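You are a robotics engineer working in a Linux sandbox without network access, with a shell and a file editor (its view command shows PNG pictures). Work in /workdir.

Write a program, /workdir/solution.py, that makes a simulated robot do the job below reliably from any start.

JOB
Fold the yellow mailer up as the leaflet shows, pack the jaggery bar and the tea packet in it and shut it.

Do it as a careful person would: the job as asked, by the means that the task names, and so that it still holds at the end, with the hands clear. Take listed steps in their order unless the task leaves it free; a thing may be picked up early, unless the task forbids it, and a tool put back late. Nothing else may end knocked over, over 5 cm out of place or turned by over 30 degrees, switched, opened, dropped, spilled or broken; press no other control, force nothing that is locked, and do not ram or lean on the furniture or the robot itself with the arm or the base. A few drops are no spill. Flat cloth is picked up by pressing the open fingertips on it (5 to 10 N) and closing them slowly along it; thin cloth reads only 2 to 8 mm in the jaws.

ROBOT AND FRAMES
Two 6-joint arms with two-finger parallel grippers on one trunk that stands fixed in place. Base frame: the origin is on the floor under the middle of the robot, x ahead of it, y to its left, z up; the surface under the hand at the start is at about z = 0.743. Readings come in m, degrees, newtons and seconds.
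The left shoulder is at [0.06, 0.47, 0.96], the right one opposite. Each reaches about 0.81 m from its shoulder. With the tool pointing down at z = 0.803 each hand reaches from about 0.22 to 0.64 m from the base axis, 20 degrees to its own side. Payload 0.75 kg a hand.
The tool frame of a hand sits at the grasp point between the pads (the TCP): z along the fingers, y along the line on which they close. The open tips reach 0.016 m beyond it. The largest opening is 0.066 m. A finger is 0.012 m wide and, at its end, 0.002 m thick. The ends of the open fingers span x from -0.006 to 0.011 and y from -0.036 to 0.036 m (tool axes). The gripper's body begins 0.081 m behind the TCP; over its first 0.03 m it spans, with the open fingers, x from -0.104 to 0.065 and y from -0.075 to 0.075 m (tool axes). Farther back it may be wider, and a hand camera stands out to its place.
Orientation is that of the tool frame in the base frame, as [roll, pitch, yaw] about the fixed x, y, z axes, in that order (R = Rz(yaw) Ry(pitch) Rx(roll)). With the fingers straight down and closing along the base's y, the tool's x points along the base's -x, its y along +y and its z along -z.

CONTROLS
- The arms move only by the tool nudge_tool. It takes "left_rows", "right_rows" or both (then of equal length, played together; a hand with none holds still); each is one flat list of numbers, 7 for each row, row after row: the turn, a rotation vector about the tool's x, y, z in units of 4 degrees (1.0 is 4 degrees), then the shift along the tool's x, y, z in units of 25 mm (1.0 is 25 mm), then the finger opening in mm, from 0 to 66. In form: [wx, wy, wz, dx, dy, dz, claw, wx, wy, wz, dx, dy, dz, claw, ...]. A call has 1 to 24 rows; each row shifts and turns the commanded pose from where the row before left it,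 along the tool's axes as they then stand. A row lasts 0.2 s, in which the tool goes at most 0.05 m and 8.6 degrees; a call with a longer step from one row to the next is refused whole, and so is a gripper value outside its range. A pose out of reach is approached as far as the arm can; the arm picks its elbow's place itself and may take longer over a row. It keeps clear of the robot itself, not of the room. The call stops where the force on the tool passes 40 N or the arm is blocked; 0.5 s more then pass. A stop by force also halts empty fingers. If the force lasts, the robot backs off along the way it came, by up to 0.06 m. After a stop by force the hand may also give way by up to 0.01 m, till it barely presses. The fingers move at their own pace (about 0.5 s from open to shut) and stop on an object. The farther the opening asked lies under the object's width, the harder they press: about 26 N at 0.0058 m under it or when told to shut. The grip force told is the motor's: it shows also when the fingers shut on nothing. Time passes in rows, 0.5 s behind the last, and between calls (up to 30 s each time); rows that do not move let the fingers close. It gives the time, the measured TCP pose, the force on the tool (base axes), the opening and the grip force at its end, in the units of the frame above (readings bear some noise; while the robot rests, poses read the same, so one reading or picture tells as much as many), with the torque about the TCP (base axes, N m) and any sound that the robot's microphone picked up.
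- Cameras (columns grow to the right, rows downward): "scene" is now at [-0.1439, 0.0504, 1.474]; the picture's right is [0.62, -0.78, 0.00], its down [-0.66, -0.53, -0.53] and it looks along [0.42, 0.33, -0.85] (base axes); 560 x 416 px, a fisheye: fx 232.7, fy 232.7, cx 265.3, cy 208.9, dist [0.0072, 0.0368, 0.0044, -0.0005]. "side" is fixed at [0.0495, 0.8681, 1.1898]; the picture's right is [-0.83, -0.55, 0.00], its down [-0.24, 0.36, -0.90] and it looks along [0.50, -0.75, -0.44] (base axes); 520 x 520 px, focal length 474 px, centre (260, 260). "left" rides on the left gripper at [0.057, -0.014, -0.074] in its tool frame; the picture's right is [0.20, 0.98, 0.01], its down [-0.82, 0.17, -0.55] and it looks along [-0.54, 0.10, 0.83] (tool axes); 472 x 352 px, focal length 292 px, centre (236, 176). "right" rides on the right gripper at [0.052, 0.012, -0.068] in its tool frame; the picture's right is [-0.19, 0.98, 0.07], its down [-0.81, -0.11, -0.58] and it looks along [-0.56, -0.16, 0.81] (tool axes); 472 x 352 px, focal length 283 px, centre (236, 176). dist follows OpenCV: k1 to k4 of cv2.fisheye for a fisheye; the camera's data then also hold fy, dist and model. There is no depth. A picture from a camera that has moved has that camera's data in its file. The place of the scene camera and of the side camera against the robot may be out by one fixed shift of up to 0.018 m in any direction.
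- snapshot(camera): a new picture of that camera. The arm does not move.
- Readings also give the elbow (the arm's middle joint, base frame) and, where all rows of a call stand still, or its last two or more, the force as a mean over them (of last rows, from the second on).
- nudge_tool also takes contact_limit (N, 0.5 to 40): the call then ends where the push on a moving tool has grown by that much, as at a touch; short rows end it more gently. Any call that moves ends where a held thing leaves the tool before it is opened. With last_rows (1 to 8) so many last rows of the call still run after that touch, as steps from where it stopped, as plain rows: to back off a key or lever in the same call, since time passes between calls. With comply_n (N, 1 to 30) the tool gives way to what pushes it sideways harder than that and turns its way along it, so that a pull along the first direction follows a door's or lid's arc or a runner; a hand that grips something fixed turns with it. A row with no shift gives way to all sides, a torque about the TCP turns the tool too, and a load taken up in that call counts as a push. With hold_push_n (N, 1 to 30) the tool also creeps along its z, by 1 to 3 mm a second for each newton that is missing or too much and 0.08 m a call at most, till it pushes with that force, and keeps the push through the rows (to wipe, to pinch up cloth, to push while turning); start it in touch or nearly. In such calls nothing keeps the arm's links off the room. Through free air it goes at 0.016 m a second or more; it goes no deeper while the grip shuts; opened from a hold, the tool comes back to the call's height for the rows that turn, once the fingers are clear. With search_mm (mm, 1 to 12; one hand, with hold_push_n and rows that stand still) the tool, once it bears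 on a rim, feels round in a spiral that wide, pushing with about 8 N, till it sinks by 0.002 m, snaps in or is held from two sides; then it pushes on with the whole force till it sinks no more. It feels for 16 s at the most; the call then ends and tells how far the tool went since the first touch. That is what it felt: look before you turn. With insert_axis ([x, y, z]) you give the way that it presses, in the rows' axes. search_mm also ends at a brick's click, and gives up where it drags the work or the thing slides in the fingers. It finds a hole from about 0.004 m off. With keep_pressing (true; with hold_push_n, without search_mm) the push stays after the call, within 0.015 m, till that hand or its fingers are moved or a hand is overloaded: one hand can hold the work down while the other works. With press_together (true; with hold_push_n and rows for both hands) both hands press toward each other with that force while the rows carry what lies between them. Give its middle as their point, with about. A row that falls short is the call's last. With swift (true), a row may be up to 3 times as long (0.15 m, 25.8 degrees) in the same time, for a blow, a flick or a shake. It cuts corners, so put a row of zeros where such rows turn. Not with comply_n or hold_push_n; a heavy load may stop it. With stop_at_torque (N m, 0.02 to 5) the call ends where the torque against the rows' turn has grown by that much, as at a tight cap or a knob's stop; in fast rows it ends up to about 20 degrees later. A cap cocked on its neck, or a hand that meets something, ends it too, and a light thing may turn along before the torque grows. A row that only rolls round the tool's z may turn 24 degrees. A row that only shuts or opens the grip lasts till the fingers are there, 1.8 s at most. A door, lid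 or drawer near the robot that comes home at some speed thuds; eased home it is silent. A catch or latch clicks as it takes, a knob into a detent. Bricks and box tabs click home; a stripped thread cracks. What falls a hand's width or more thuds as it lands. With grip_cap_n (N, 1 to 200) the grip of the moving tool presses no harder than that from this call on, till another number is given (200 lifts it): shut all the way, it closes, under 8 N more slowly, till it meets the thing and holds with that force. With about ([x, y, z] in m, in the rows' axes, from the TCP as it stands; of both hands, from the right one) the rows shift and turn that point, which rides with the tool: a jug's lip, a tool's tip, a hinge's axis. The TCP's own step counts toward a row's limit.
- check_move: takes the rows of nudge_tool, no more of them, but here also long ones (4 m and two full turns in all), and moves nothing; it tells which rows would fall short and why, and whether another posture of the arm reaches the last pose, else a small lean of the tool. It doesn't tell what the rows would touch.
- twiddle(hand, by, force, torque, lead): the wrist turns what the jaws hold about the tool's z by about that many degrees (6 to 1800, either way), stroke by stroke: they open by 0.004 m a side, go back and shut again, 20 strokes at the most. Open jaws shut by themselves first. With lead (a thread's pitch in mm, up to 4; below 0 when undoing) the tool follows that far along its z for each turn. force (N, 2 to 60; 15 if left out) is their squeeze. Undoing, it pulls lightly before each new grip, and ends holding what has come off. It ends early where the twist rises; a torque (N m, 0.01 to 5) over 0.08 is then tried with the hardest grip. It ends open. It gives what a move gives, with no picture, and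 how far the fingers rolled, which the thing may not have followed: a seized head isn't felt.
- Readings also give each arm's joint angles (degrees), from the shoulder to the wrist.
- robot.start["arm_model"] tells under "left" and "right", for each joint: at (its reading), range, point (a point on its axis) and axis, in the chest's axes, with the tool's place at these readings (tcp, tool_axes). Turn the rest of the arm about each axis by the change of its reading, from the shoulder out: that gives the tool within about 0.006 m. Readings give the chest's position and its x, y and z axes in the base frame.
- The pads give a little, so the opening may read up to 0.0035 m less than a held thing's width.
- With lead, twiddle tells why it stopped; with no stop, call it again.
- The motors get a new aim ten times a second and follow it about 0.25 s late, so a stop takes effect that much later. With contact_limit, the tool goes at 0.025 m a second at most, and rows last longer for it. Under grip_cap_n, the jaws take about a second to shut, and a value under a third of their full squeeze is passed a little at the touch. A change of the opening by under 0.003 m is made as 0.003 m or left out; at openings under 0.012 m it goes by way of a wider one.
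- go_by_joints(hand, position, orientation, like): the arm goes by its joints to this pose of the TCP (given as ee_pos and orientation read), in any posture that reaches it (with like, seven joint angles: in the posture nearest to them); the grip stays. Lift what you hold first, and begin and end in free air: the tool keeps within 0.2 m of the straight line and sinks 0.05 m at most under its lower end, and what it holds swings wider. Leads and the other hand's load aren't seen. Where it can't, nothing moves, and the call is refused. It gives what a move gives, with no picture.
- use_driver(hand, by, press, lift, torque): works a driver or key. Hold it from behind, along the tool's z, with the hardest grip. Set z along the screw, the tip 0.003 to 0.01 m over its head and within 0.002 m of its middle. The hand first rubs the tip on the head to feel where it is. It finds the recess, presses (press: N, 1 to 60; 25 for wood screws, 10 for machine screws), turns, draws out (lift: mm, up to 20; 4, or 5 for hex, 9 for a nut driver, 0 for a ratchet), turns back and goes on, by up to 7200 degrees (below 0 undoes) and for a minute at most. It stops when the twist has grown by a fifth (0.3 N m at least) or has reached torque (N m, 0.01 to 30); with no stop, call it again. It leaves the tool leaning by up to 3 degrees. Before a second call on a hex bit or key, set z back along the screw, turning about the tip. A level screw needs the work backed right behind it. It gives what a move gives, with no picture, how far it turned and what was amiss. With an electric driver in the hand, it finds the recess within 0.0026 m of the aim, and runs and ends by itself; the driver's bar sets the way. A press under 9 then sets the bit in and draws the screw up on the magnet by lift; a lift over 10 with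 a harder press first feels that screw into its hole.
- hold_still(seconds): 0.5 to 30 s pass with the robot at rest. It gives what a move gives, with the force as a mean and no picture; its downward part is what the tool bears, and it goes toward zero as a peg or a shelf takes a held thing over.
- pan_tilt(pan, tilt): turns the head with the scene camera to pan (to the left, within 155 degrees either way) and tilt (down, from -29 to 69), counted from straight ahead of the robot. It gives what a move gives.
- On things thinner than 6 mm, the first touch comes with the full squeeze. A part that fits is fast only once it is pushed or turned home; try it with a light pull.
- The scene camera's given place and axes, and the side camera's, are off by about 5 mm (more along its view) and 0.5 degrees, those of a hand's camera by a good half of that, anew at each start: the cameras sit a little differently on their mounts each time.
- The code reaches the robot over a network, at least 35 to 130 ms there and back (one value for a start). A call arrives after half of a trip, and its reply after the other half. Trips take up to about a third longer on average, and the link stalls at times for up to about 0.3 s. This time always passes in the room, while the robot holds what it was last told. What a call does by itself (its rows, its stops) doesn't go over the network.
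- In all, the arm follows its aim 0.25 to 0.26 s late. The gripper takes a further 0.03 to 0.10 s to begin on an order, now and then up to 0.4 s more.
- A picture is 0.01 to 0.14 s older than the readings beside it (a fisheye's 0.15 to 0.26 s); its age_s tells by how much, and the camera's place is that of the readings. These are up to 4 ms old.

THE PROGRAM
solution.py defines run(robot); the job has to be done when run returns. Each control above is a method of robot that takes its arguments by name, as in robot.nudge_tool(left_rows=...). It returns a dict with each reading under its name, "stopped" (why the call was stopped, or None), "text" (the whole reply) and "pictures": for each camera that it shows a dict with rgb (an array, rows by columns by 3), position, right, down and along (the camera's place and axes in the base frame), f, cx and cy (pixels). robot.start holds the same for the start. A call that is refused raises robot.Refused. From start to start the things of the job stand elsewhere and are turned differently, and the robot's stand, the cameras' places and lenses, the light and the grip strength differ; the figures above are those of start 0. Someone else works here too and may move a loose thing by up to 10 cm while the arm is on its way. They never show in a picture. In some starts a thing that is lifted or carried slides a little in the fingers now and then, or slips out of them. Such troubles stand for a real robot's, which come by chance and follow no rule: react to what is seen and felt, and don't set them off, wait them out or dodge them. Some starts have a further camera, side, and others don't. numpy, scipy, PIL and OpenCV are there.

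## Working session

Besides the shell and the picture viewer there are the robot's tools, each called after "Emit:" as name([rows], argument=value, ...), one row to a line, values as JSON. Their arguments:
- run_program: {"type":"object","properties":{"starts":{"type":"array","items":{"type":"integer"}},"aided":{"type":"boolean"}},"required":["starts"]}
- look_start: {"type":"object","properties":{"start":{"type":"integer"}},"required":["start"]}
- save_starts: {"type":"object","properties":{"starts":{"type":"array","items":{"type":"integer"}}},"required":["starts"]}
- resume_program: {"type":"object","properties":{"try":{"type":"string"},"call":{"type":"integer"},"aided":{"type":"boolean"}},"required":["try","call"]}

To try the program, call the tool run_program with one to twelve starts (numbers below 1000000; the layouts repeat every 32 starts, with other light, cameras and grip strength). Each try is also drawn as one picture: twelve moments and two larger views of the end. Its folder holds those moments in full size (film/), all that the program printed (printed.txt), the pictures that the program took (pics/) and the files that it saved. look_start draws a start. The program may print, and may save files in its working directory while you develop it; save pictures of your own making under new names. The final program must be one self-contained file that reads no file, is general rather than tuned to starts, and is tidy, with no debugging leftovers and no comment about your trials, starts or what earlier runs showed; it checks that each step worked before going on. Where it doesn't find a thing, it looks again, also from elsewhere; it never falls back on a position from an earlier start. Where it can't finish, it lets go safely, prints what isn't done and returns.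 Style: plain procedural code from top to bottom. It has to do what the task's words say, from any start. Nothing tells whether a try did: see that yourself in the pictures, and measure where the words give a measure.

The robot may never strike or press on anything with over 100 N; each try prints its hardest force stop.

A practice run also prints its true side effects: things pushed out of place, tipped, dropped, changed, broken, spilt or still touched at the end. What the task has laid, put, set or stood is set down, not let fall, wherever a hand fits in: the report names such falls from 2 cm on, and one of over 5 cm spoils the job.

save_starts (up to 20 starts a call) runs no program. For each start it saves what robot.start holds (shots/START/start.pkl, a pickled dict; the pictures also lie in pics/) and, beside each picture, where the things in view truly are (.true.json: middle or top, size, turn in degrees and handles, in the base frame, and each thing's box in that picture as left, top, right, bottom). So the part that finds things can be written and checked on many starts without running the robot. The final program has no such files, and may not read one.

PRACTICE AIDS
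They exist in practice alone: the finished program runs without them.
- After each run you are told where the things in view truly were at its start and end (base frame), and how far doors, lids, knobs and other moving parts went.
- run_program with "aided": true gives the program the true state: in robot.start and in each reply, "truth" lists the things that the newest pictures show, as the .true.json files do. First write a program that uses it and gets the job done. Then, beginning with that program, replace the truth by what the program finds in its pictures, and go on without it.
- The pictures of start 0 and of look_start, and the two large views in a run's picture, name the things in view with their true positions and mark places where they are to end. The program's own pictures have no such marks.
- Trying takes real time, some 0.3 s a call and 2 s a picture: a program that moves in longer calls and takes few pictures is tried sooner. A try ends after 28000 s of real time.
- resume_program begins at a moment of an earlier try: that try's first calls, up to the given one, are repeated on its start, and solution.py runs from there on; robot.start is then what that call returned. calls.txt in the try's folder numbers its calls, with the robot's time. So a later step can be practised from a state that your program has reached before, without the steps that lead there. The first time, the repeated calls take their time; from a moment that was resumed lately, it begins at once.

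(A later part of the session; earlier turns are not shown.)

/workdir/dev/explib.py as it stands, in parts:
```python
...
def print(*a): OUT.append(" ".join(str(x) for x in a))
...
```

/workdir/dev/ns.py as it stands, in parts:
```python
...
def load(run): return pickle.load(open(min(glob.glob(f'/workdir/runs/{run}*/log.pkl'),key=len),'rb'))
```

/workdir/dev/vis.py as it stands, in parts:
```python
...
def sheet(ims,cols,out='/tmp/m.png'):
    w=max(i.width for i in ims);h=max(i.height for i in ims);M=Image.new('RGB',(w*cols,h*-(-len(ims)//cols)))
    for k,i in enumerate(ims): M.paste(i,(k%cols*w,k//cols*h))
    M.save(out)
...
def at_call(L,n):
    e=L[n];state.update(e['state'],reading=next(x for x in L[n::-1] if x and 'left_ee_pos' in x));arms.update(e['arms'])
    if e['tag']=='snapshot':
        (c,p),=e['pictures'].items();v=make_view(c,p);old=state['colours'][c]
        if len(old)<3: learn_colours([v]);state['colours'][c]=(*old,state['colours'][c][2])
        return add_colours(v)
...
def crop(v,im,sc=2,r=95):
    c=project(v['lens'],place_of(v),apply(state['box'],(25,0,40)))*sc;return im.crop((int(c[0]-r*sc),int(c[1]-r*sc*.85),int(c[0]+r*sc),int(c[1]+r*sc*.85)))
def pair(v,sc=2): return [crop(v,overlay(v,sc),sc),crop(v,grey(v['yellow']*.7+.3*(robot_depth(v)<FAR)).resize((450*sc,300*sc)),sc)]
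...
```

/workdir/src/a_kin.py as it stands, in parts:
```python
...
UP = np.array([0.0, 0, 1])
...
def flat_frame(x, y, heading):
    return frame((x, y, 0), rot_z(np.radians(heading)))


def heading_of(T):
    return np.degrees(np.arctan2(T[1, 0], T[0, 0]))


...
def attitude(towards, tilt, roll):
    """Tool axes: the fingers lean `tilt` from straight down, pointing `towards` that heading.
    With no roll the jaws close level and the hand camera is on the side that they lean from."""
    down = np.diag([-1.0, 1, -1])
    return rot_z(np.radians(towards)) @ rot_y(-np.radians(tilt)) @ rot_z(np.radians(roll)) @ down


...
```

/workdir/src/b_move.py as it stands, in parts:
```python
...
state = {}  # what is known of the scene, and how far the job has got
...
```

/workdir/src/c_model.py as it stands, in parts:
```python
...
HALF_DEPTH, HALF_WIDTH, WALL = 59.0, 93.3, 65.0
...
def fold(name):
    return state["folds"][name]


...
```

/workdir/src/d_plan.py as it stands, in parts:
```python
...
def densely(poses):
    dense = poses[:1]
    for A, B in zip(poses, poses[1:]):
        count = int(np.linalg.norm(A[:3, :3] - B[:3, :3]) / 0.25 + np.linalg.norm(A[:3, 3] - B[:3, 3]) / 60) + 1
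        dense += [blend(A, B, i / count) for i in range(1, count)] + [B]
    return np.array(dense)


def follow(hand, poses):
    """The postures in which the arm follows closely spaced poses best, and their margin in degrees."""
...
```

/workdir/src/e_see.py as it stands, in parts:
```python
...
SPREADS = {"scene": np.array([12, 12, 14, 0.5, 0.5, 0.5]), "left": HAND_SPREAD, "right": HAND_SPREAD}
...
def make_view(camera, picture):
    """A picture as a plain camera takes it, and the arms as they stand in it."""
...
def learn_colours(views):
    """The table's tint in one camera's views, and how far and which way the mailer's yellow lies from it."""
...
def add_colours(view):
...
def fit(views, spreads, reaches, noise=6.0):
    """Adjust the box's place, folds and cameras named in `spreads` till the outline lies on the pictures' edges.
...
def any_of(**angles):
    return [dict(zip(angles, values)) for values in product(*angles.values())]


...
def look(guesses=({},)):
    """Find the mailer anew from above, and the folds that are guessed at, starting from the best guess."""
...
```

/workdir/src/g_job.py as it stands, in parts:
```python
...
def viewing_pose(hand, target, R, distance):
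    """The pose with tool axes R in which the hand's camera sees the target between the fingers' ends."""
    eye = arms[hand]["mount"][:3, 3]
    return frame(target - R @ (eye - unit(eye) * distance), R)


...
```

```bash
cd /workdir && cat src/e_see.py
```

```text
# ---------------------------------------------------------------- pictures

TABLE_GUESS = frame((0, 0, -741))
PIXEL, FAR = 3.0, 1e4

# What is not known of the cameras and arms: a camera's shift and turn; for a hand also six joint offsets and
# the shift and turn of the arm's foot. These are the sizes to be expected.
HAND_SPREAD = np.array([3, 3, 6, 0.3, 0.3, 0.3] + [1.2, 0.8, 0.8, 3, 2.5, 3] + [4, 4, 9, 0.5, 0.5, 0.5])
SPREADS = {"scene": np.array([12, 12, 14, 0.5, 0.5, 0.5]), "left": HAND_SPREAD, "right": HAND_SPREAD}


def stated_place(picture):
    u, _, vt = np.linalg.svd(np.column_stack([picture["right"], picture["down"], picture["along"]]))
    return frame(np.array(picture["position"]) * 1000, u @ vt)


def from_above(picture):
    """The head's picture as a plain camera at the same place would take it, looking straight down."""
    placed = stated_place(picture)
    x, y, height = apply(TABLE_GUESS, placed[:3, 3])
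    lens = height / PIXEL, np.array([720 - y, 1000 - x]) / PIXEL
    R = np.array([[0.0, -1, 0], [-1, 0, 0], [0, 0, -1]])
    seen = rays(lens, pixel_grid((300, 450))) @ R.T @ placed[:3, :3]
    angle = np.arccos(seen[..., 2])
    if picture.get("model") == "fisheye":
        radius = angle * np.polyval([*picture["dist"][::-1], 1], angle ** 2)
    else:
        radius = np.tan(np.minimum(angle, 1.4))
    focal = [picture["f"], picture.get("fy", picture["f"])]
    source = unit(seen[..., :2]) * radius[..., None] * focal + [picture["cx"], picture["cy"]]
    rgb = cv2.remap(np.float32(picture["rgb"]), np.float32(source), None, cv2.INTER_CUBIC)
    return np.maximum(rgb, 0), lens, frame((x, y, height), R)


def pixel_grid(shape, step=1):
    return np.mgrid[:shape[0]:step, :shape[1]:step][::-1].transpose(1, 2, 0) + (step - 1) / 2


def rays(lens, pixels):
    return unit(np.concatenate([(pixels - lens[1]) / lens[0], np.ones(pixels.shape[:-1] + (1,))], -1))


def project(lens, T, points):
    seen = (points - T[:3, 3]) @ T[:3, :3]
    depth = np.maximum(seen[..., 2:], 0.05 * np.linalg.norm(seen, axis=-1, keepdims=True))
    return lens[1] + lens[0] * seen[..., :2] / depth


def on_plane(lens, T, pixels, height=0.0):
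    along = rays(lens, pixels) @ T[:3, :3].T
    return T[:3, 3] + along * (height - T[2, 3]) / np.minimum(along[..., 2:], -0.02)


def sample(image, pixels):
    return map_coordinates(image, [pixels[..., 1], pixels[..., 0]], order=1, mode="nearest")


def arm_with(hand, errors):
    foot = frame(shoulder(hand))
    return dict(base=TABLE_GUESS @ foot @ small_move(errors[12:]) @ inverse(foot), offsets=np.radians(errors[6:12]))


def place_of(view, errors=None):
    """Where the view's camera truly was in the work frame."""
    camera = view["camera"]
    errors = state["errors"][camera] if errors is None else errors
    if camera == "scene":
        return view["placed"] @ small_move(errors)
    arm = arm_with(camera, errors)
    tip = arm["base"] @ chain(camera, view["joints"][camera] + arm["offsets"])[0]
    return tip @ arms[camera]["mount"] @ small_move(errors)


def make_view(camera, picture):
    """A picture as a plain camera takes it, and the arms as they stand in it."""
    if camera == "scene":
        rgb, lens, placed = from_above(picture)
    else:
        rgb, placed = np.float32(picture["rgb"]), None
        lens = picture["f"], np.array([picture["cx"], picture["cy"]]) - 0.5
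    rgb = cv2.GaussianBlur(rgb, (0, 0), 0.8) + 4
    return dict(camera=camera, lens=lens, placed=placed, shape=rgb.shape[:2], rgb=rgb,
                joints={hand: read_joints(hand) for hand in HANDS}, openings={hand: width(hand) for hand in HANDS})


def learn_colours(views):
    """The table's tint in one camera's views, and how far and which way the mailer's yellow lies from it."""
    colours = []
    for view in views:
        spots = on_plane(view["lens"], place_of(view), pixel_grid(view["shape"]))
        before_robot = (np.abs(spots[..., :2] - [450, 100]) < [190, 450]).all(axis=-1)
        colours.append(view["rgb"][before_robot & (robot_depth(view) == FAR)])
    tints = np.log(np.vstack(colours))
    tints -= tints[:, 1:2]
    table = np.median(tints[tints[:, 0] < np.percentile(tints[:, 0], 12) + 0.1], axis=0)
    warm, _, cold = (tints - table).T
    yellow = warm / 2 - cold > 0.45
    check(yellow.any(), "nothing yellow is seen")
    strength, hue = (np.median(measure[yellow]) for measure in (warm / 2 - cold, np.arctan2(warm, -cold)))
    state["colours"][views[0]["camera"]] = np.exp(table), np.clip(strength, 0.7, 1.2), max(hue, 0.1)


def add_colours(view):
    table, strength, hue = state["colours"][view["camera"]]
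    red, green, blue = np.moveaxis(view["rgb"] / table, -1, 0)
    warm, cold = np.log(red / green), np.log(blue / green)
    like_hue = np.clip((np.degrees(hue - np.arctan2(warm, -cold)) + 15) / 5, 0, 1) * np.clip(warm / hue * 5, 0, 1)
    view.update(warm=warm, cold=cold, glow=(red + green) / 2 - blue,
                yellow=np.clip((warm / 2 - cold) / strength * 4 - 1.2, 0, 1) * like_hue)
    return view


def take(camera):
    view = make_view(camera, call("snapshot", camera=camera)["pictures"][camera])
    return add_colours(view) if camera in state["colours"] else view


def robot_depth(view, margin=3):
    """For each pixel, how far off it may meet one of the arms or the robot's platform."""
    T, shape = place_of(view), view["shape"]
    along = rays(view["lens"], pixel_grid(shape, 4)) @ T[:3, :3].T
    level = on_plane(view["lens"], T, pixel_grid(shape, 4), min(PLATFORM_TOP, T[2, 3] / 2))
    depth = np.where(level[..., 0] < PLATFORM_EDGE + 20, 0, FAR)
    for hand in HANDS:
        centres, radii = arm_balls(hand, view["joints"][hand], view["openings"][hand])
        for centre, radius in zip(centres[0] - T[:3, 3], radii):
            distance = np.linalg.norm(centre)
            radius += distance / 100 + (0 if hand == view["camera"] else margin)
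            if distance > radius + 12:
                hit = along @ centre > np.sqrt(distance ** 2 - radius ** 2)
                depth[hit] = np.minimum(depth[hit], distance - radius)
    return cv2.resize(depth, None, fx=4, fy=4, interpolation=cv2.INTER_NEAREST)[:shape[0], :shape[1]]


# ---------------------------------------------------------------- finding the mailer

def facing_frames(frames, T):
    """The panels' frames, moved to the face that the camera at T sees."""
    frames = np.array(list(frames.values()))
    normals = frames[:, :3, 2]
    above = np.einsum("ij,ij->i", T[:3, 3] - frames[:, :3, 3], normals) > CARD / 2
    frames[:, :3, 3] += normals * np.where(above, CARD / 2, -CARD / 2)[:, None]
    return frames


def silhouette(view, T, frames):
    mask = np.zeros(view["shape"], np.uint8)
    for F, (_, _, _, outline) in zip(facing_frames(frames, T), PANELS.values()):
        cv2.fillConvexPoly(mask, np.int32(project(view["lens"], T, apply(F, outline)) * 16), 1, shift=4)
    return mask


def rim_at(frames, T, chosen, out=0.0):
    F = facing_frames(frames, T)[RIM_PANELS[chosen]]
    return np.einsum("nij,nj->ni", F[:, :3, :3], (RIM_POINTS + out)[chosen]) + F[:, :3, 3]


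def find_edges(view, T, frames, reach):
    """Where the yellow ends, within `reach` of each rim point that should lie on the mailer's outline."""
    lens, everything = view["lens"], np.arange(len(RIM_POINTS))
    points = rim_at(frames, T, everything)
    pixels, distance = project(lens, T, points), np.linalg.norm(points - T[:3, 3], axis=1)
    along, out = (project(lens, T, rim_at(frames, T, everything, step)) - pixels
                  for step in (np.cross(RIM_OUTWARDS, UP), RIM_OUTWARDS))
    normals = unit(along[:, ::-1] * [1, -1])
    normals *= np.sign((normals * out).sum(axis=1))[:, None]
    mask = cv2.morphologyEx(silhouette(view, T, frames), cv2.MORPH_CLOSE, np.ones((3, 3))).astype(float)
    size = np.array(mask.shape[::-1])
    free = np.max([sample(mask, pixels + normals * k) for k in (2.5, 4, 6)], axis=0) < 0.3
    chosen = everything[free & ((pixels > 4) & (pixels < size - 5)).all(axis=1) & ((points - T[:3, 3]) @ T[:3, 2] > 50)]
    pixels, normals, scale = pixels[chosen], normals[chosen], distance[chosen] / lens[0]

    span = np.clip(reach / scale, 2.5, 45)
    steps = np.arange(-span.max(initial=3), span.max(initial=3) + 0.1, 0.5)
    window = np.arange(-3, 3.1, 0.5)
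    lines = pixels[:, None] + normals[:, None] * np.r_[steps[0] + window[:6], steps, steps[-1] + window[7:]][:, None]
    profile = np.lib.stride_tricks.sliding_window_view(sample(view["yellow"], lines), len(window), axis=1)
    fall = profile @ -window / window[7:].sum() * (np.abs(steps) <= span[:, None])
    best = (fall - 0.3 * np.abs(steps) / span[:, None]).argmax(axis=1)
    found = pixels + normals * steps[best, None]
    for _ in range(2):
        glow = sample(view["glow"], found[:, None] + normals[:, None] * window[:, None])
        level = np.clip((glow - glow[:, -1:]) / np.maximum(glow[:, :1] - glow[:, -1:], 1), 0, 1)
        found = found + normals * (level.mean(axis=1, keepdims=True) - 0.5) * 6.5
    good = ((sample(view["yellow"], found - 3 * normals) > 0.7) & (sample(view["yellow"], found + 4 * normals) < 0.3)
            & (sample(view["robot"], found + normals) > distance[chosen])
            & ((found > 3) & (found < size - 4)).all(axis=1))
    expected = (sample(view["robot"], pixels) > distance[chosen]).sum()
    return dict(chosen=chosen[good], found=found[good], normals=normals[good] * scale[good, None], expected=expected)


def fit(views, spreads, reaches, noise=6.0):
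    """Adjust the box's place, folds and cameras named in `spreads` till the outline lies on the pictures' edges.
    Returns for each view the share of the outline that fits, and its length."""
    now = {"box": np.array([*state["box"][:2, 3], heading_of(state["box"])]), **state["errors"],
           **{name: np.array([angle]) for name, angle in state["folds"].items()}}
    owners = [name for name in spreads for _ in now[name]]
    sigma = np.concatenate([np.broadcast_to(spreads[name], now[name].shape) for name in spreads])
    x = np.concatenate([now[name] for name in spreads])
    expected = np.where([name in SPREADS for name in owners], 0, x)

    def model(x):
        values = {**now, **dict(zip(spreads, np.split(x, np.cumsum([len(now[name]) for name in spreads]))))}
        return values, panel_frames(flat_frame(*values["box"]), {name: values[name][0] for name in PANELS})

    def misses(view, edge, values, frames):
        T = place_of(view, values[view["camera"]])
        off = project(view["lens"], T, rim_at(frames, T, edge["chosen"])) - edge["found"]
        return (off * edge["normals"]).sum(axis=1)

    for view in views:
        view["robot"] = robot_depth(view)
    for reach in reaches:
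        values, frames = model(x)
        edges = [find_edges(view, place_of(view, values[view["camera"]]), frames, reach) for view in views]
        base = [misses(view, edge, values, frames) for view, edge in zip(views, edges)]
        columns = []
        for owner, step in zip(owners, np.eye(len(x)) * 0.01):
            moved = model(x + step)
            columns.append(np.concatenate([
                b * 0 if owner in SPREADS and owner != view["camera"] else misses(view, edge, *moved) - b
                for view, edge, b in zip(views, edges, base)]))
        J, r, change = np.array(columns).T * 100, np.concatenate(base), np.zeros(len(x))
        for scale in np.geomspace(reach, reach / 5, 6):
            weights = 1 / (1 + ((r + J @ change) / scale) ** 2) / noise ** 2
            change = -np.linalg.solve(J.T * weights @ J + np.diag(sigma ** -2.0),
                                      J.T @ (weights * r) + (x - expected) / sigma ** 2)
        x = x + change
    values, frames = model(x)
    state["box"] = flat_frame(*values["box"])
    state["folds"] = {name: float(values[name][0]) for name in PANELS}
    state["errors"] = {name: values[name] for name in SPREADS}
    for hand in HANDS:
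        arms[hand].update(arm_with(hand, values[hand]))
        arms[hand]["goal"] = pose_at(hand, arms[hand]["q"])
    for view, edge in zip(views, edges): view['edge'] = edge; view['res'] = misses(view, edge, values, frames) #D
    counts = [(np.abs(misses(view, edge, values, frames)) < 3).sum() for view, edge in zip(views, edges)]
    return np.array([(count / max(edge["expected"], 1), 5 * count) for count, edge in zip(counts, edges)])


def evidence(view):
    """1 where the picture is yellow, -1 where it is not, 0 where the robot may hide it."""
    return np.float32(np.where(view["yellow"] > 0.5, 1, np.where(robot_depth(view) < FAR, 0, -1)))


def search_box(view, turns):
    """Slide and turn the mailer's outline over the view from above to where it covers the yellow best."""
    T, votes, found = place_of(view), cv2.copyMakeBorder(evidence(view), *[40] * 4, cv2.BORDER_CONSTANT), []
    for angle in turns:
        box = state["box"] @ flat_frame(0, 0, angle)
        mask = silhouette(view, T, panel_frames(box, state["folds"]))
        x, y, w, h = cv2.boundingRect(mask)
        _, score, _, corner = cv2.minMaxLoc(cv2.matchTemplate(votes, np.float32(mask[y:y + h, x:x + w]), cv2.TM_CCORR))
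        before, after = on_plane(view["lens"], T, np.array([(x, y), np.subtract(corner, 40)]))
        found.append((score, frame(after - before) @ box))
    state["box"] = max(found, key=lambda option: option[0])[1]


def search_folds(view, guesses):
    """Of these guesses at some folds, keep the one with which the mailer covers the yellow best."""
    T, votes, believed = place_of(view), evidence(view), state["folds"]

    def cover(folds):
        change = sum(abs(folds[name] - believed[name]) for name in folds)
        return votes[silhouette(view, T, panel_frames(state["box"], folds)) > 0].sum() - change / 4

    state["folds"] = max([believed] + [{**believed, **guess} for guess in guesses], key=cover)


def any_of(**angles):
    return [dict(zip(angles, values)) for values in product(*angles.values())]


def as_believed(*names):
    return [{name: fold(name) for name in names}]


def slack():
    """How far the folds that are free to spring may be from where they are believed to be."""
    if fold("back") < 15:
        return {}
    flaps = [name for name in PANELS if name.endswith(("ear", "wing", "tuck"))]
    walls = 1 if fold("left outer") > 80 else 5
    return {"front": walls, "back": walls, "lid": 3, **dict.fromkeys(flaps, 8)}


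def look(guesses=({},)):
    """Find the mailer anew from above, and the folds that are guessed at, starting from the best guess."""
    view, before, results = take("scene"), {"box": state["box"], "folds": state["folds"]}, []
    loose = guesses[0]
    for turns in ((), range(-30, 31, 5), range(-180, 180, 6)):
        state.update(before)
        if turns:
            search_box(view, turns)
        search_folds(view, guesses)
        share, length = fit([view], {"box": [15, 15, 5], **slack(), **dict.fromkeys(loose, 8)}, [20, 14, 8, 5], 3)[0]
        state["folds"] = {**before["folds"], **{name: state["folds"][name] for name in loose}}
        results.append((length - 60 * len(results), share, {name: state[name] for name in before}))
        if share > 0.7:
            break
    length, share, best = max(results, key=lambda result: result[0])
    state.update(best if length > 200 and share > 0.3 else before)
    looked(share, length, loose) #D
    if state["box"] is before["box"]:
        raise Trouble("the mailer is not seen")
    return view


# ---------------------------------------------------------------- finding the other things

PACKETS = ("jaggery bar", "tea packet")
PACKET_FOOT, PACKET_TOP = 4.0, 24.0
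TRAY_SIZE = (190, 125)


def shaped(mask, operation, size):
    return cv2.morphologyEx(np.uint8(mask), operation, cv2.getStructuringElement(cv2.MORPH_ELLIPSE, (size, size))) > 0


def outlines(mask):
    return [c[:, 0] for c in cv2.findContours(np.uint8(mask), cv2.RETR_EXTERNAL, cv2.CHAIN_APPROX_NONE)[0]]


def filled(shape, outline):
    return cv2.fillPoly(np.zeros(shape, np.uint8), [np.int32(outline)], 1) > 0


def mailer_mask(view):
    return silhouette(view, place_of(view), panel_frames(state["box"], state["folds"])) > 0


def packet_colour(view, name, strength):
    """What is at least that strongly of the packet's colour: green for tea, brown for jaggery."""
    warm, cold = view["warm"] / strength, view["cold"] / strength
    if name == "tea packet":
        return (warm + cold < -0.22) & (warm < -0.04)
    return (warm - cold / 2 > 0.5) & (warm > 0.33)


def packet_patches(view, name):
    """Outlines of the packet's colour outside the mailer, from faint to strong."""
    outside = ~shaped(mailer_mask(view), cv2.MORPH_DILATE, 7)
    masks = [packet_colour(view, name, strength) & outside for strength in np.geomspace(1, 3.2, 7)]
    return [patch for mask in masks for patch in outlines(shaped(shaped(mask, cv2.MORPH_CLOSE, 9), cv2.MORPH_OPEN, 3))]


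def shows_inside(view, name):
    """Whether the packet shows through the mailer's mouth in the view from above."""
    corners = apply(state["box"], PANELS["floor"][3] + WALL * UP)
    mouth = filled(view["shape"], project(view["lens"], place_of(view), corners))
    shown = packet_colour(view, name, 1) & (view["yellow"] < 0.5) & mouth
    return shaped(shown, cv2.MORPH_OPEN, 3).sum() * PIXEL ** 2 > 700


def packet_points(packet, count=2):
    """Points through a packet, which is given as x, y, heading, length and width."""
    grid = np.mgrid[-0.5:0.5:count * 1j, -0.5:0.5:count * 1j, PACKET_FOOT:PACKET_TOP:2j].reshape(3, -1).T
    return apply(flat_frame(*packet[:3]), grid * [*packet[3:], 1])


def find_packet(view, name):
    """The patch of the packet's colour that is most like a flat block of its size within the right arm's reach."""
    T, lens, found = place_of(view), view["lens"], []
    directions = np.array(cos_sin(np.arange(0, 360, 10)))
    for outline in packet_patches(view, name):
        spots = on_plane(lens, T, outline, PACKET_TOP - 5)
        (x, y), sides, heading = cv2.minAreaRect(np.float32(spots[:, :2]))
        if not (75 < max(sides) < 145 and 35 < min(sides) < 85) or np.hypot(*([x, y] - shoulder("right")[:2])) > 700:
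            continue
        scale, reach = np.linalg.norm(spots[0] - T[:3, 3]) / lens[0], (outline @ directions).max(axis=0)

        def misses(p):
            core = packet_points(p - [0, 0, 0, 6 * scale, 6 * scale])
            extent = (project(lens, T, core) @ directions).max(axis=0) + 3
            return np.r_[(extent - reach) * scale, p[3] - 2 * p[4]]

        best = least_squares(misses, [x, y, heading + 90 * (sides[1] > sides[0]), 102, 51], loss="soft_l1")
        found.append(((np.std(best.fun) + max(abs(best.x[3] - 104) - 13, 0) / 2) / (1.5 + scale), best.x))
    misfit, packet = min(found, key=lambda option: option[0], default=(np.inf, None))
    state['misfit'] = misfit #D
    return packet if misfit < 1 else None


def map_table(view):
    """The table's edges, and points on the things that stand on it besides the mailer.
    The packets' tray mirrors the table, so it is placed by the packets."""
    shape = view["shape"]
    spots = on_plane(view["lens"], place_of(view), pixel_grid(shape))
    tint = np.hypot(*(cv2.GaussianBlur(np.float32(c), (0, 0), 1.2) for c in (view["warm"], 0.7 * view["cold"])))
    bare = shaped(tint < 0.11, cv2.MORPH_OPEN, 7)
    mailer = shaped(mailer_mask(view), cv2.MORPH_DILATE, 15)
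    patches = [outline for outline in outlines(bare) if cv2.contourArea(outline) > 600]
    corners = cv2.approxPolyDP(cv2.convexHull(np.vstack(patches)), 1.5, True)[:, 0]
    rim = spots[corners[:, 1], corners[:, 0], :2]
    outwards = unit((np.roll(rim, -1, axis=0) - rim)[:, ::-1] * [1, -1])
    outwards *= np.sign(outwards[0] @ (rim[0] - rim.mean(axis=0)))
    state["edges"] = np.c_[outwards, (outwards * rim).sum(axis=1)]

    taken = shaped(filled(shape, corners) & ~bare & ~mailer & (robot_depth(view, 12) == FAR), cv2.MORPH_OPEN, 9)
    packets = [packet for packet in state["packets"].values() if packet is not None]
    blocks = [packet_points(packet, 8) for packet in packets]
    if len(packets) == 2 and np.linalg.norm((packets[0] - packets[1])[:2]) < 125:
        x, y = (packets[0] - packets[1])[:2]
        state["tray"] = [*(packets[0] + packets[1])[:2] / 2, np.degrees(np.arctan2(y, x)), *TRAY_SIZE]
    tops = np.full(shape, 60.0)
    if "tray" in state:
        blocks.append(packet_points(state["tray"], 16) * [1, 1, 0.5])
        tops[np.linalg.norm(spots[..., :2] - state["tray"][:2], axis=-1) < 130] = 14
    for packet in packets:
        tops[np.linalg.norm(spots[..., :2] - packet[:2], axis=-1) < 105] = 14
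    for outline in outlines(taken & (tops > 14)):
        if max(cv2.minAreaRect(outline)[1]) * PIXEL > 310:
            tops[filled(shape, outline)] = 250
    slope = 10 + 3 * PIXEL * cv2.distanceTransform(np.uint8(taken), cv2.DIST_L2, 3)
    spots[..., 2] = np.minimum(tops, slope)
    state["things"] = cKDTree(np.vstack([spots[::3, ::3][taken[::3, ::3]], *blocks, -FAR * UP]))
```

```bash
cd /workdir && ls runs/073_start529752/pics | grep png | tail -24 | tr '\n' ' '; ls runs/073_start529752; echo; ls runs/073_start296586/pics | grep png | tail -32 | tr '\n' ' '; sed -n 415,470p runs/073_start296586/calls.txt | tr '\n' ';'; cat dev/mont.py; cat dev/evl.py; cat dev/ns.py
```

```text
427_right.png 430_right.png 435_scene.png 442_scene.png 445_right.png 447_right.png 452_scene.png 459_scene.png 460_scene.png 462_scene.png 464_scene.png 471_scene.png 481_scene.png 484_scene.png 485_scene.png 486_scene.png 487_scene.png 488_scene.png 489_scene.png 490_scene.png 491_scene.png 492_scene.png 493_scene.png 494_scene.png calls.txt
film
film.png
pics
printed.txt
solution.py

376_scene.png 378_scene.png 387_scene.png 390_scene.png 393_scene.png 405_scene.png 408_scene.png 421_scene.png 430_scene.png 432_scene.png 441_scene.png 444_scene.png 447_right.png 449_right.png 458_scene.png 461_scene.png 462_scene.png 465_right.png 468_right.png 473_scene.png 481_scene.png 484_right.png 490_right.png 495_scene.png 502_scene.png 503_scene.png 506_scene.png 508_scene.png 515_scene.png 525_scene.png 528_scene.png 531_left.png 415 819.0 s nudge_tool;416 820.1 s hold_still;417 820.2 s snapshot;418 824.9 s nudge_tool;419 825.1 s snapshot;420 826.3 s nudge_tool;421 827.8 s nudge_tool;422 830.6 s nudge_tool;423 831.5 s nudge_tool;424 832.5 s nudge_tool;425 834.8 s nudge_tool;426 836.1 s nudge_tool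;427 837.9 s nudge_tool;428 838.0 s snapshot;429 843.5 s nudge_tool;430 844.7 s nudge_tool;431 844.8 s snapshot;432 845.1 s snapshot;433 848.7 s nudge_tool;434 849.8 s hold_still;435 850.0 s snapshot;436 855.5 s nudge_tool;437 857.5 s nudge_tool;438 857.6 s snapshot;439 858.9 s nudge_tool;440 860.2 s nudge_tool;441 862.3 s nudge_tool;442 864.1 s nudge_tool;443 864.2 s snapshot;444 866.5 s nudge_tool;445 867.4 s nudge_tool;446 869.6 s nudge_tool;447 870.9 s nudge_tool;448 875.0 s nudge_tool;449 880.4 s nudge_tool;450 881.9 s nudge_tool;451 882.0 s snapshot;452 886.4 s nudge_tool;453 887.6 s hold_still;454 887.7 s snapshot;455 890.2 s nudge_tool;456 891.1 s nudge_tool;457 892.0 s nudge_tool;458 892.8 s nudge_tool;459 893.6 s nudge_tool;460 893.7 s snapshot;461 895.0 s nudge_tool;462 895.9 s nudge_tool;463 897.7 s nudge_tool;464 903.0 s nudge_tool;465 903.1 s snapshot;466 905.4 s nudge_tool;467 907.2 s nudge_tool;468 908.6 s nudge_tool;469 912.4 s nudge_tool;470 917.9 s nudge_tool;import sys, numpy as np
from PIL import Image, ImageDraw
# mont.py out cols scale files...
out,cols,sc=sys.argv[1],int(sys.argv[2]),float(sys.argv[3])
fs=sys.argv[4:]
ims=[]
for f in fs:
    crop=None
    if '@' in f: f,c=f.split('@'); crop=tuple(int(x) for x in c.split(','))
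    im=Image.open(f).convert('RGB')
    if crop: im=im.crop(crop)
    im=im.resize((int(im.width*sc),int(im.height*sc)),Image.BICUBIC)
    a=np.array(im)/255.
    im=Image.fromarray((a**0.7*255).astype(np.uint8))
    ImageDraw.Draw(im).text((3,3),f.split('/')[-1],fill=(255,255,0))
    ims.append(im)
w=max(i.width for i in ims);h=max(i.height for i in ims)
rows=(len(ims)+cols-1)//cols
M=Image.new('RGB',(w*cols,h*rows))
for k,i in enumerate(ims): M.paste(i,(k%cols*w,k//cols*h))
M.save(out)
# evl.py runs...: replay look() on every logged scene picture
import vis,ns,multiprocessing as mp
from vis import *
def one(r):
    L=load(r);o=[]
    for n,e in enumerate(L):
        if not e or e['tag']!='snapshot' or 'scene' not in e['pictures'] or e['state']['step']<1: continue
        v=at_call(L,n);tr={t['name']:t for t in e['truth']};res=[]
        if 'yellow mailer' not in tr: continue
        ns.take=lambda c:v;ns.looked=lambda s,l,_:res.extend((s,l))
        try: look()
        except Trouble: pass
        D=inverse(state['box'])@state['gauge']@tframe(tr);o.append((int(r.split('t')[-1]),n,e['state']['step'],*res,*D[:2,3],heading_of(D)))
    return o
if __name__=='__main__':
    A=np.array(sum(mp.Pool(2).map(one,[p.split('/')[-1] for a in sys.argv[1:] for p in glob.glob(f'/workdir/runs/{a}*')]),[]));E=np.abs(A[:,5:]*[1,1,2]).max(axis=1)
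    for k in np.unique(A[:,2]):
        m=A[:,2]==k;print(int(k),m.sum(),'share',np.percentile(A[m,3],[0,10,50]).round(2).tolist(),'len',A[m,4].min(),'bias',np.median(A[m,5:],axis=0),'err',np.percentile(E[m],[50,90,100]))
    print(A[np.argsort(-E)[:8]])
import glob,pickle,sys
exec(''.join(open(f).read() for f in sorted(glob.glob('/workdir/src/*.py'))))
from PIL import Image, ImageDraw
np.set_printoptions(precision=1,suppress=True,linewidth=220)
def load(run): return pickle.load(open(min(glob.glob(f'/workdir/runs/{run}*/log.pkl'),key=len),'rb'))
```

```bash
cd /workdir && A=runs/073_start296586/pics B=runs/073_start529752/pics; python3 dev/mont.py /tmp/m.png 3 0.9 $A/447_right.png $A/449_right.png $A/465_right.png $A/468_right.png $A/484_right.png $A/531_left.png; python3 dev/mont.py /tmp/m2.png 3 2.2 $A/444_scene.png@220,130,420,270 $A/458_scene.png@220,130,420,270 $A/461_scene.png@220,130,420,270 $B/462_scene.png@180,130,380,270 $B/481_scene.png@180,130,380,270 $B/484_scene.png@180,130,380,270; cat $B/484_scene.json; echo; grep -n "def viewing_pose" -A14 src/*.py; grep -n "def travel" -A50 src/d_plan.py
```

```text
{"position": [-0.1229, 0.0075, 1.4779], "right": [0.0886, -0.9961, 0.0], "down": [-0.8162, -0.0726, -0.5732], "along": [0.5709, 0.0508, -0.8194], "f": 239.7, "cx": 264.9, "cy": 207.4, "fy": 239.7, "dist": [0.0492, 0.0314, 0.0042, -0.0006], "model": "fisheye", "age_s": 0.173}
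src/g_job.py:208:def viewing_pose(hand, target, R, distance):
src/g_job.py-209-    """The pose with tool axes R in which the hand's camera sees the target between the fingers' ends."""
src/g_job.py-210-    eye = arms[hand]["mount"][:3, 3]
src/g_job.py-211-    return frame(target - R @ (eye - unit(eye) * distance), R)
src/g_job.py-212-
src/g_job.py-213-
src/g_job.py-214-def viewing_postures(hand, count):
src/g_job.py-215-    """Postures, as unlike each other as may be, in which the hand's camera looks at the blank."""
src/g_job.py-216-    options = []
src/g_job.py-217-    for spot, towards, tilt, roll, distance in product(((0, 0), (170, 0), (20, 190), (20, -190)), range(0, 360, 45),
src/g_job.py-218-                                                       (5, 30, 50, 70), range(0, 360, 90), (250, 340)):
src/g_job.py-219-        T = viewing_pose(hand, apply(state["box"], (*spot, 0)), attitude(towards, tilt, roll), distance)
src/g_job.py-220-        q = postures_for(hand, T)[0]
src/g_job.py-221-        at_ease = joint_margin(q) > 10 and q[0] < 1.7 and q[1] > -0.4 and q[4] > 0.3
src/g_job.py-222-        if at_ease and (T @ arms[hand]["mount"])[2, 2] < -0.55:
118:def travel(hand, poses, opening):
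119-    """Go through free air to the first of the poses, ready for the rest of them."""
120-    postures, margin = follow(hand, densely(poses))
121-    if margin < 0:
122-        raise Trouble("a pose is out of the %s arm's reach" % hand)
123-    go_to_posture(hand, postures[0], opening)
124-
125-
126-def park(hand):
127-    spot = frame((330, SIDE[hand] * 480, 170), attitude(0, 0, 0))
128-    if np.linalg.norm((pose(hand) - spot)[:3, 3]) > 40:
129-        travel(hand, [spot], 66)
130-
131-
132-def on_table(points):
133-    """How far points lie inside the table's edges."""
134-    return (state["edges"][:, 2] - points[:, :2] @ state["edges"][:, :2].T).min(initial=100)
135-
136-
137-def things_gap(centres, radii):
138-    return (state["things"].query(centres, distance_upper_bound=120)[0] - radii).min()
139-
140-
141-def mailer_room(box, card):
142-    """How well the mailer keeps clear of the other things, the robot and the table's edges."""
143-    points = apply(box, card)
144-    gap = things_gap(points, 8)
145-    return min(gap / 1.5, 8 * (gap - 5), platform_gap(points, 10), on_table(apply(box, FOOTING)))
146-
147-
148-def arm_room(hand, poses, opening):
149-    """How well the arm keeps clear of its joints' limits, the robot and the other things along the poses."""
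150-    postures, margin = follow(hand, poses)
151-    if margin < 0:
152-        return margin - 30
153-    balls, as_read = arm_balls(hand, postures, opening), arm_balls(hand, postures, opening, as_read=True)
154-    return min(2 * margin - 8, platform_gap(*as_read) - 19, platform_gap(*balls) - 12, things_gap(*balls) - 5)
155-
156-
157-def waypoints(way):
158-    """A way is a dict of stages, each a list of waypoints (pose, opening[, push]) in the mailer's frame."""
159-    return [point for stage in way.values() for point in stage]
160-
161-
162-def room_for(tasks, folds=None):
163-    """A function that tells how much room a place of the mailer leaves for tasks: a hand and its choice of ways.
164-    Wherever a finger presses down, the table has to be under it."""
165-    card = mailer_points(np.eye(4), {**state["folds"], **(folds or {})})[::5]
166-    tasks = [(hand, [waypoints(way) for way in ways]) for hand, *ways in tasks]
167-    pressed = np.vstack([FOOTING] + [apply(T, [(0, opening / 2, 0), (0, -opening / 2, 0)]) for _, ways in tasks
168-                                     for T, opening, *push in ways[0] if push and push[0][2] < -1])
```

View /tmp/m.png

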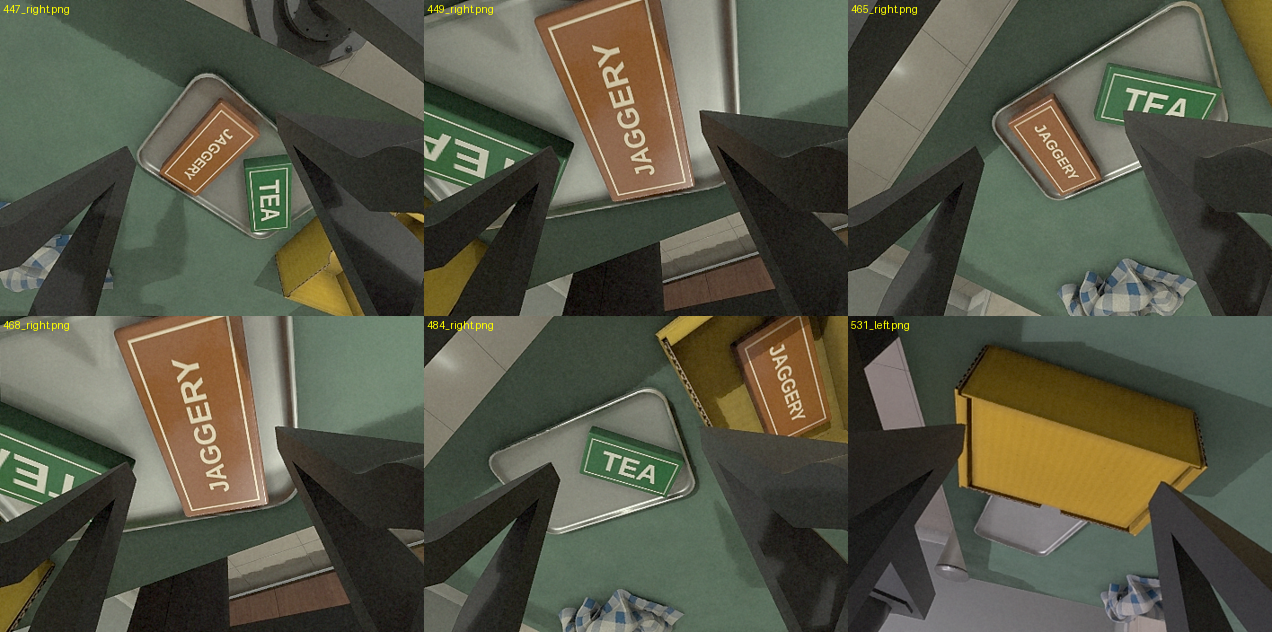

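View /tmp/m2.png

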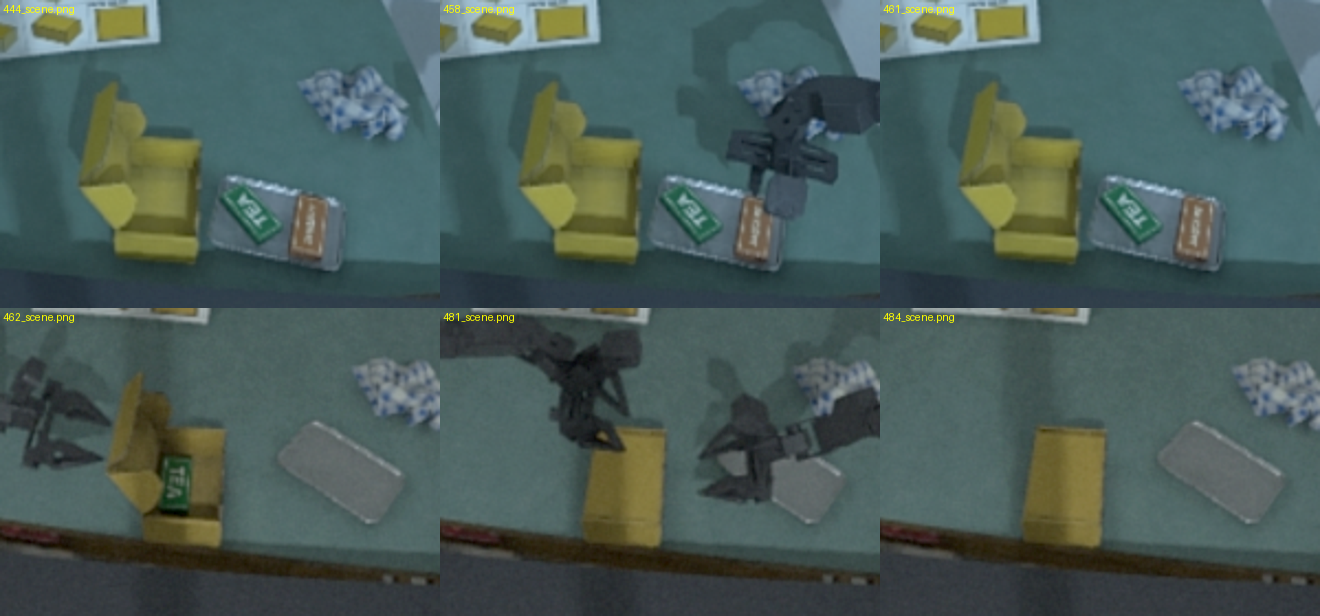

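```bash
cd /workdir/dev && cat vis.py | head -40; ls -d ../runs/07[012]* ; cat > rp.py <<'E'
# replay look() on the pictures of an unaided run, with the arms as in an aided log
import vis,ns,json
from vis import *
def pic(run,n):
    p=f'/workdir/runs/{run}/pics/{n}_scene';d=json.load(open(p+'.json'));d['rgb']=np.array(Image.open(p+'.png').convert('RGB'));return d
E
python3 - <<'E'
import vis,ns
from vis import *
for r in sorted(glob.glob('/workdir/runs/07[12]*')):
    L=load(r.split('/')[-1]);print(r,len(L),[(n,list(e['pictures'])) for n,e in enumerate(L) if e and e['tag']=='snapshot' and e['state']['step']==7])
E
ls ../runs/073_start529752/pics | grep scene.png | head -8
```

```text
from lay import *
import types,time
def overlay(view,sc=1):
    T=place_of(view);im=Image.fromarray((np.clip(view['rgb']/255,0,1)**.7*255).astype('u1'));im=im.resize((im.width*sc,im.height*sc),Image.BICUBIC);d=ImageDraw.Draw(im)
    for F,p in zip(facing_frames(panel_frames(state['box'],state['folds']),T),PANELS.values()):
        uv=(project(view['lens'],T,apply(F,p[3]))+.5)*sc;d.polygon([tuple(x) for x in uv.clip(-3000,3000)],outline=(255,0,0))
    if 'edge' in view:
        for p in (view['edge']['found']+.5)*sc: d.ellipse((p[0]-1,p[1]-1,p[0]+1,p[1]+1),fill=(0,0,255))
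    return im
def sheet(ims,cols,out='/tmp/m.png'):
    w=max(i.width for i in ims);h=max(i.height for i in ims);M=Image.new('RGB',(w*cols,h*-(-len(ims)//cols)))
    for k,i in enumerate(ims): M.paste(i,(k%cols*w,k//cols*h))
    M.save(out)
SHORT={'front wall':'front','back wall':'back','lid':'lid','tuck flap':'tuck',**{s+' '+a:s+' '+b for s in HANDS for a,b in {'outer wall':'outer','wall top':'top','inner wall':'inner','front ear':'front ear','back ear':'back ear','lid wing':'wing'}.items()}}
def tframe(tr):
    loc={'':(0,0),' back wall':(59,0),' front wall':(-59,0),' left outer wall':(0,93.3),' right outer wall':(0,-93.3)}
    ks=[k for k in loc if 'yellow mailer'+k in tr]
    A=np.array([complex(*loc[k]) for k in ks]);B=np.array([complex(*tr['yellow mailer'+k]['pivot' if k else 'centre'][:2]) for k in ks])*1000
    a=np.angle(((B-B.mean())*np.conj(A-A.mean())).sum()+3000*np.exp(1j*np.radians(tr['yellow mailer']['yaw']+90)));c=B.mean()-A.mean()*np.exp(1j*a)
    return flat_frame(c.real,c.imag,np.degrees(a))
def tfolds(tr): return {v:tr['yellow mailer '+k]['now'] for k,v in SHORT.items() if 'yellow mailer '+k in tr}
def err(M): D=inverse(M)@state['box'];return np.r_[(state['box']-M)[:2,3],heading_of(D)]
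def at_call(L,n):
    e=L[n];state.update(e['state'],reading=next(x for x in L[n::-1] if x and 'left_ee_pos' in x));arms.update(e['arms'])
    if e['tag']=='snapshot':
        (c,p),=e['pictures'].items();v=make_view(c,p);old=state['colours'][c]
        if len(old)<3: learn_colours([v]);state['colours'][c]=(*old,state['colours'][c][2])
        return add_colours(v)
def grey(m): return Image.fromarray((np.clip(m,0,1)*255).astype('u1'))
def crop(v,im,sc=2,r=95):
    c=project(v['lens'],place_of(v),apply(state['box'],(25,0,40)))*sc;return im.crop((int(c[0]-r*sc),int(c[1]-r*sc*.85),int(c[0]+r*sc),int(c[1]+r*sc*.85)))
def pair(v,sc=2): return [crop(v,overlay(v,sc),sc),crop(v,grey(v['yellow']*.7+.3*(robot_depth(v)<FAR)).resize((450*sc,300*sc)),sc)]
def mapim(v,sc=2):
    im=overlay(v,sc);D=ImageDraw.Draw(im);P=state['things'].data[:-1]
    for p,z in zip((project(v['lens'],place_of(v),P*[1,1,0])+.5)*sc,P[:,2]): D.point(tuple(p),fill=(255,0,0) if z>61 else (0,255,255) if z>25 else (255,0,255))
    g=pixel_grid((300,450));m=np.array([on_table(p[None]) for p in on_plane(v['lens'],place_of(v),g[::2,::2]).reshape(-1,3)]);[D.point(tuple(p*sc),fill='white') for p in g[::2,::2].reshape(-1,2)[np.abs(m)<3]]
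    return im
../runs/070_start724985
../runs/070_start834826
../runs/070_start968127
../runs/071_start10
../runs/071_start24
../runs/071_start254
../runs/071_start7
../runs/072_start10
../runs/072_start24
../runs/072_start254
/workdir/runs/071_start10 385 []
/workdir/runs/071_start24 593 [(554, ['scene']), (557, ['scene']), (564, ['scene']), (567, ['scene']), (569, ['scene']), (575, ['scene']), (585, ['scene']), (588, ['scene']), (591, ['left'])]
/workdir/runs/071_start254 370 []
/workdir/runs/071_start7 543 [(515, ['scene']), (517, ['scene']), (519, ['scene']), (525, ['scene']), (535, ['scene']), (538, ['scene']), (541, ['left'])]
/workdir/runs/072_start10 591 [(557, ['scene']), (560, ['scene']), (562, ['scene']), (573, ['scene']), (583, ['scene']), (586, ['scene']), (589, ['left'])]
/workdir/runs/072_start24 666 [(622, ['scene']), (625, ['scene']), (635, ['scene']), (638, ['scene']), (640, ['scene']), (648, ['scene']), (658, ['scene']), (661, ['scene']), (664, ['left'])]
/workdir/runs/072_start254 568 [(534, ['scene']), (536, ['scene']), (538, ['scene']), (550, ['scene']), (560, ['scene']), (563, ['scene']), (566, ['left'])]
000_scene.png
005_scene.png
006_scene.png
048_scene.png
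090_scene.png
091_scene.png
092_scene.png
096_scene.png
```

```bash
cd /workdir/dev && cat > rp2.py <<'E'
from rp import *
L=load('072_start24');run='073_start529752'
n0=next(n for n,e in enumerate(L) if e and e['tag']=='snapshot' and 'scene' in e['pictures'] and e['state']['step']==1)
at_call(L,n0);keep={k:dict(state[k]) for k in('errors','colours')};state.update(keep)
v=make_view('scene',pic(run,'005'));learn_colours([v]);add_colours(v)
state['box']=state['gauge']@flat_frame(450,142,47)
print(fit([v],{'scene':SPREADS['scene']},[30,20,14,8,5]),state['errors']['scene'],state['colours']['scene'])
keep={k:dict(state[k]) for k in('errors','colours')};ims=[];fit0=ns.fit
def f(*a): r=fit0(*a);print('   fit',r[0].round(2).tolist(),state['box'][:2,3],round(heading_of(state['box'])),round(fold('lid')));return r
ns.fit=f;ns.looked=lambda *a:None
for n,k,g in((658,'481',any_of(lid=range(30,91,10))),(661,'484',({},))):
    at_call(L,n);state.update(keep);state['box']=state['gauge']@flat_frame(363,53,90);state['folds']=dict(state['folds'],lid=90)
    v=add_colours(make_view('scene',pic(run,k)));ns.take=lambda c:v;look(g);print(k,round(heading_of(state['box'])));ims+=pair(v,3)
sheet([i.crop((130,100,440,400)) for i in ims],4)
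E
python3 rp2.py
```

```text
[[   0.9 1330. ]] [  0.    4.1 -12.    0.   -0.2   0.5] (array([0.7, 1. , 1. ], dtype=float32), np.float32(0.8659078), np.float32(0.57940245))
   fit [0.69, 1405.0] [363.3  50.6] 90 82
   fit [0.53, 885.0] [306.7  50.3] 91 32
   fit [0.47, 895.0] [321.  51.] -90 26
481 90
   fit [0.71, 1615.0] [363.2  50.7] 90 89
484 90
```

View /tmp/m.png

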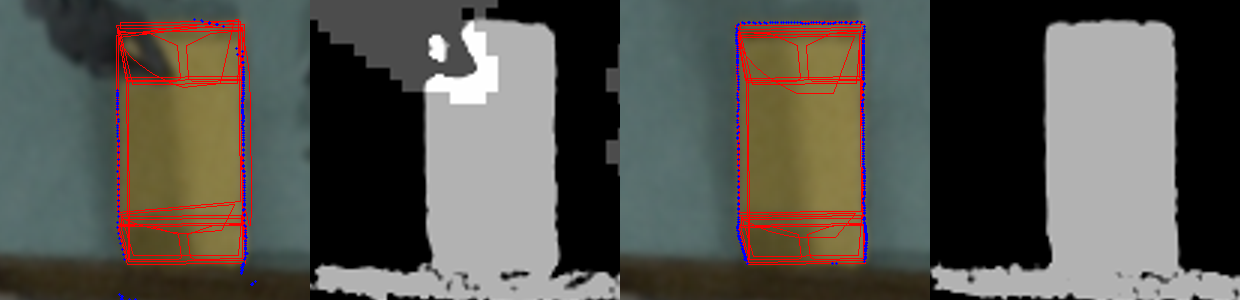

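```bash
cd /workdir/dev && cat >> rp2.py <<'E'
for lid in (82,84,86,88):
    at_call(L,661);state.update(keep);state['box']=state['gauge']@flat_frame(363,53,90);state['folds']=dict(state['folds'],lid=lid)
    look();print('lid',lid,'heading',round(heading_of(state['box'])),'margin',follow('left',densely([state["box"] @ viewing_pose("left", WALL * UP, attitude(180, 20, 0), 260)]))[1])
E
python3 rp2.py | tail -18
```

```text
   fit [0.47, 895.0] [321.  51.] -90 26
481 90
   fit [0.71, 1615.0] [363.2  50.7] 90 89
484 90
   fit [0.68, 1585.0] [363.6  50.7] 90 83
   fit [0.67, 1580.0] [363.6  50.7] 90 83
   fit [0.75, 1765.0] [363.3  50.9] -90 81
lid 82 heading -90 margin -47.38652908271381
   fit [0.67, 1580.0] [363.7  50.7] 90 83
   fit [0.67, 1575.0] [363.7  50.7] 90 83
   fit [0.75, 1770.0] [363.4  50.9] -90 81
lid 84 heading -90 margin -47.38925987082527
   fit [0.67, 1575.0] [363.7  50.6] 90 83
   fit [0.67, 1560.0] [363.7  50.6] 90 83
   fit [0.75, 1765.0] [363.5  51. ] -90 81
lid 86 heading -90 margin -47.381920752212416
   fit [0.71, 1625.0] [363.2  50.7] 90 89
lid 88 heading 90 margin 25.0
```

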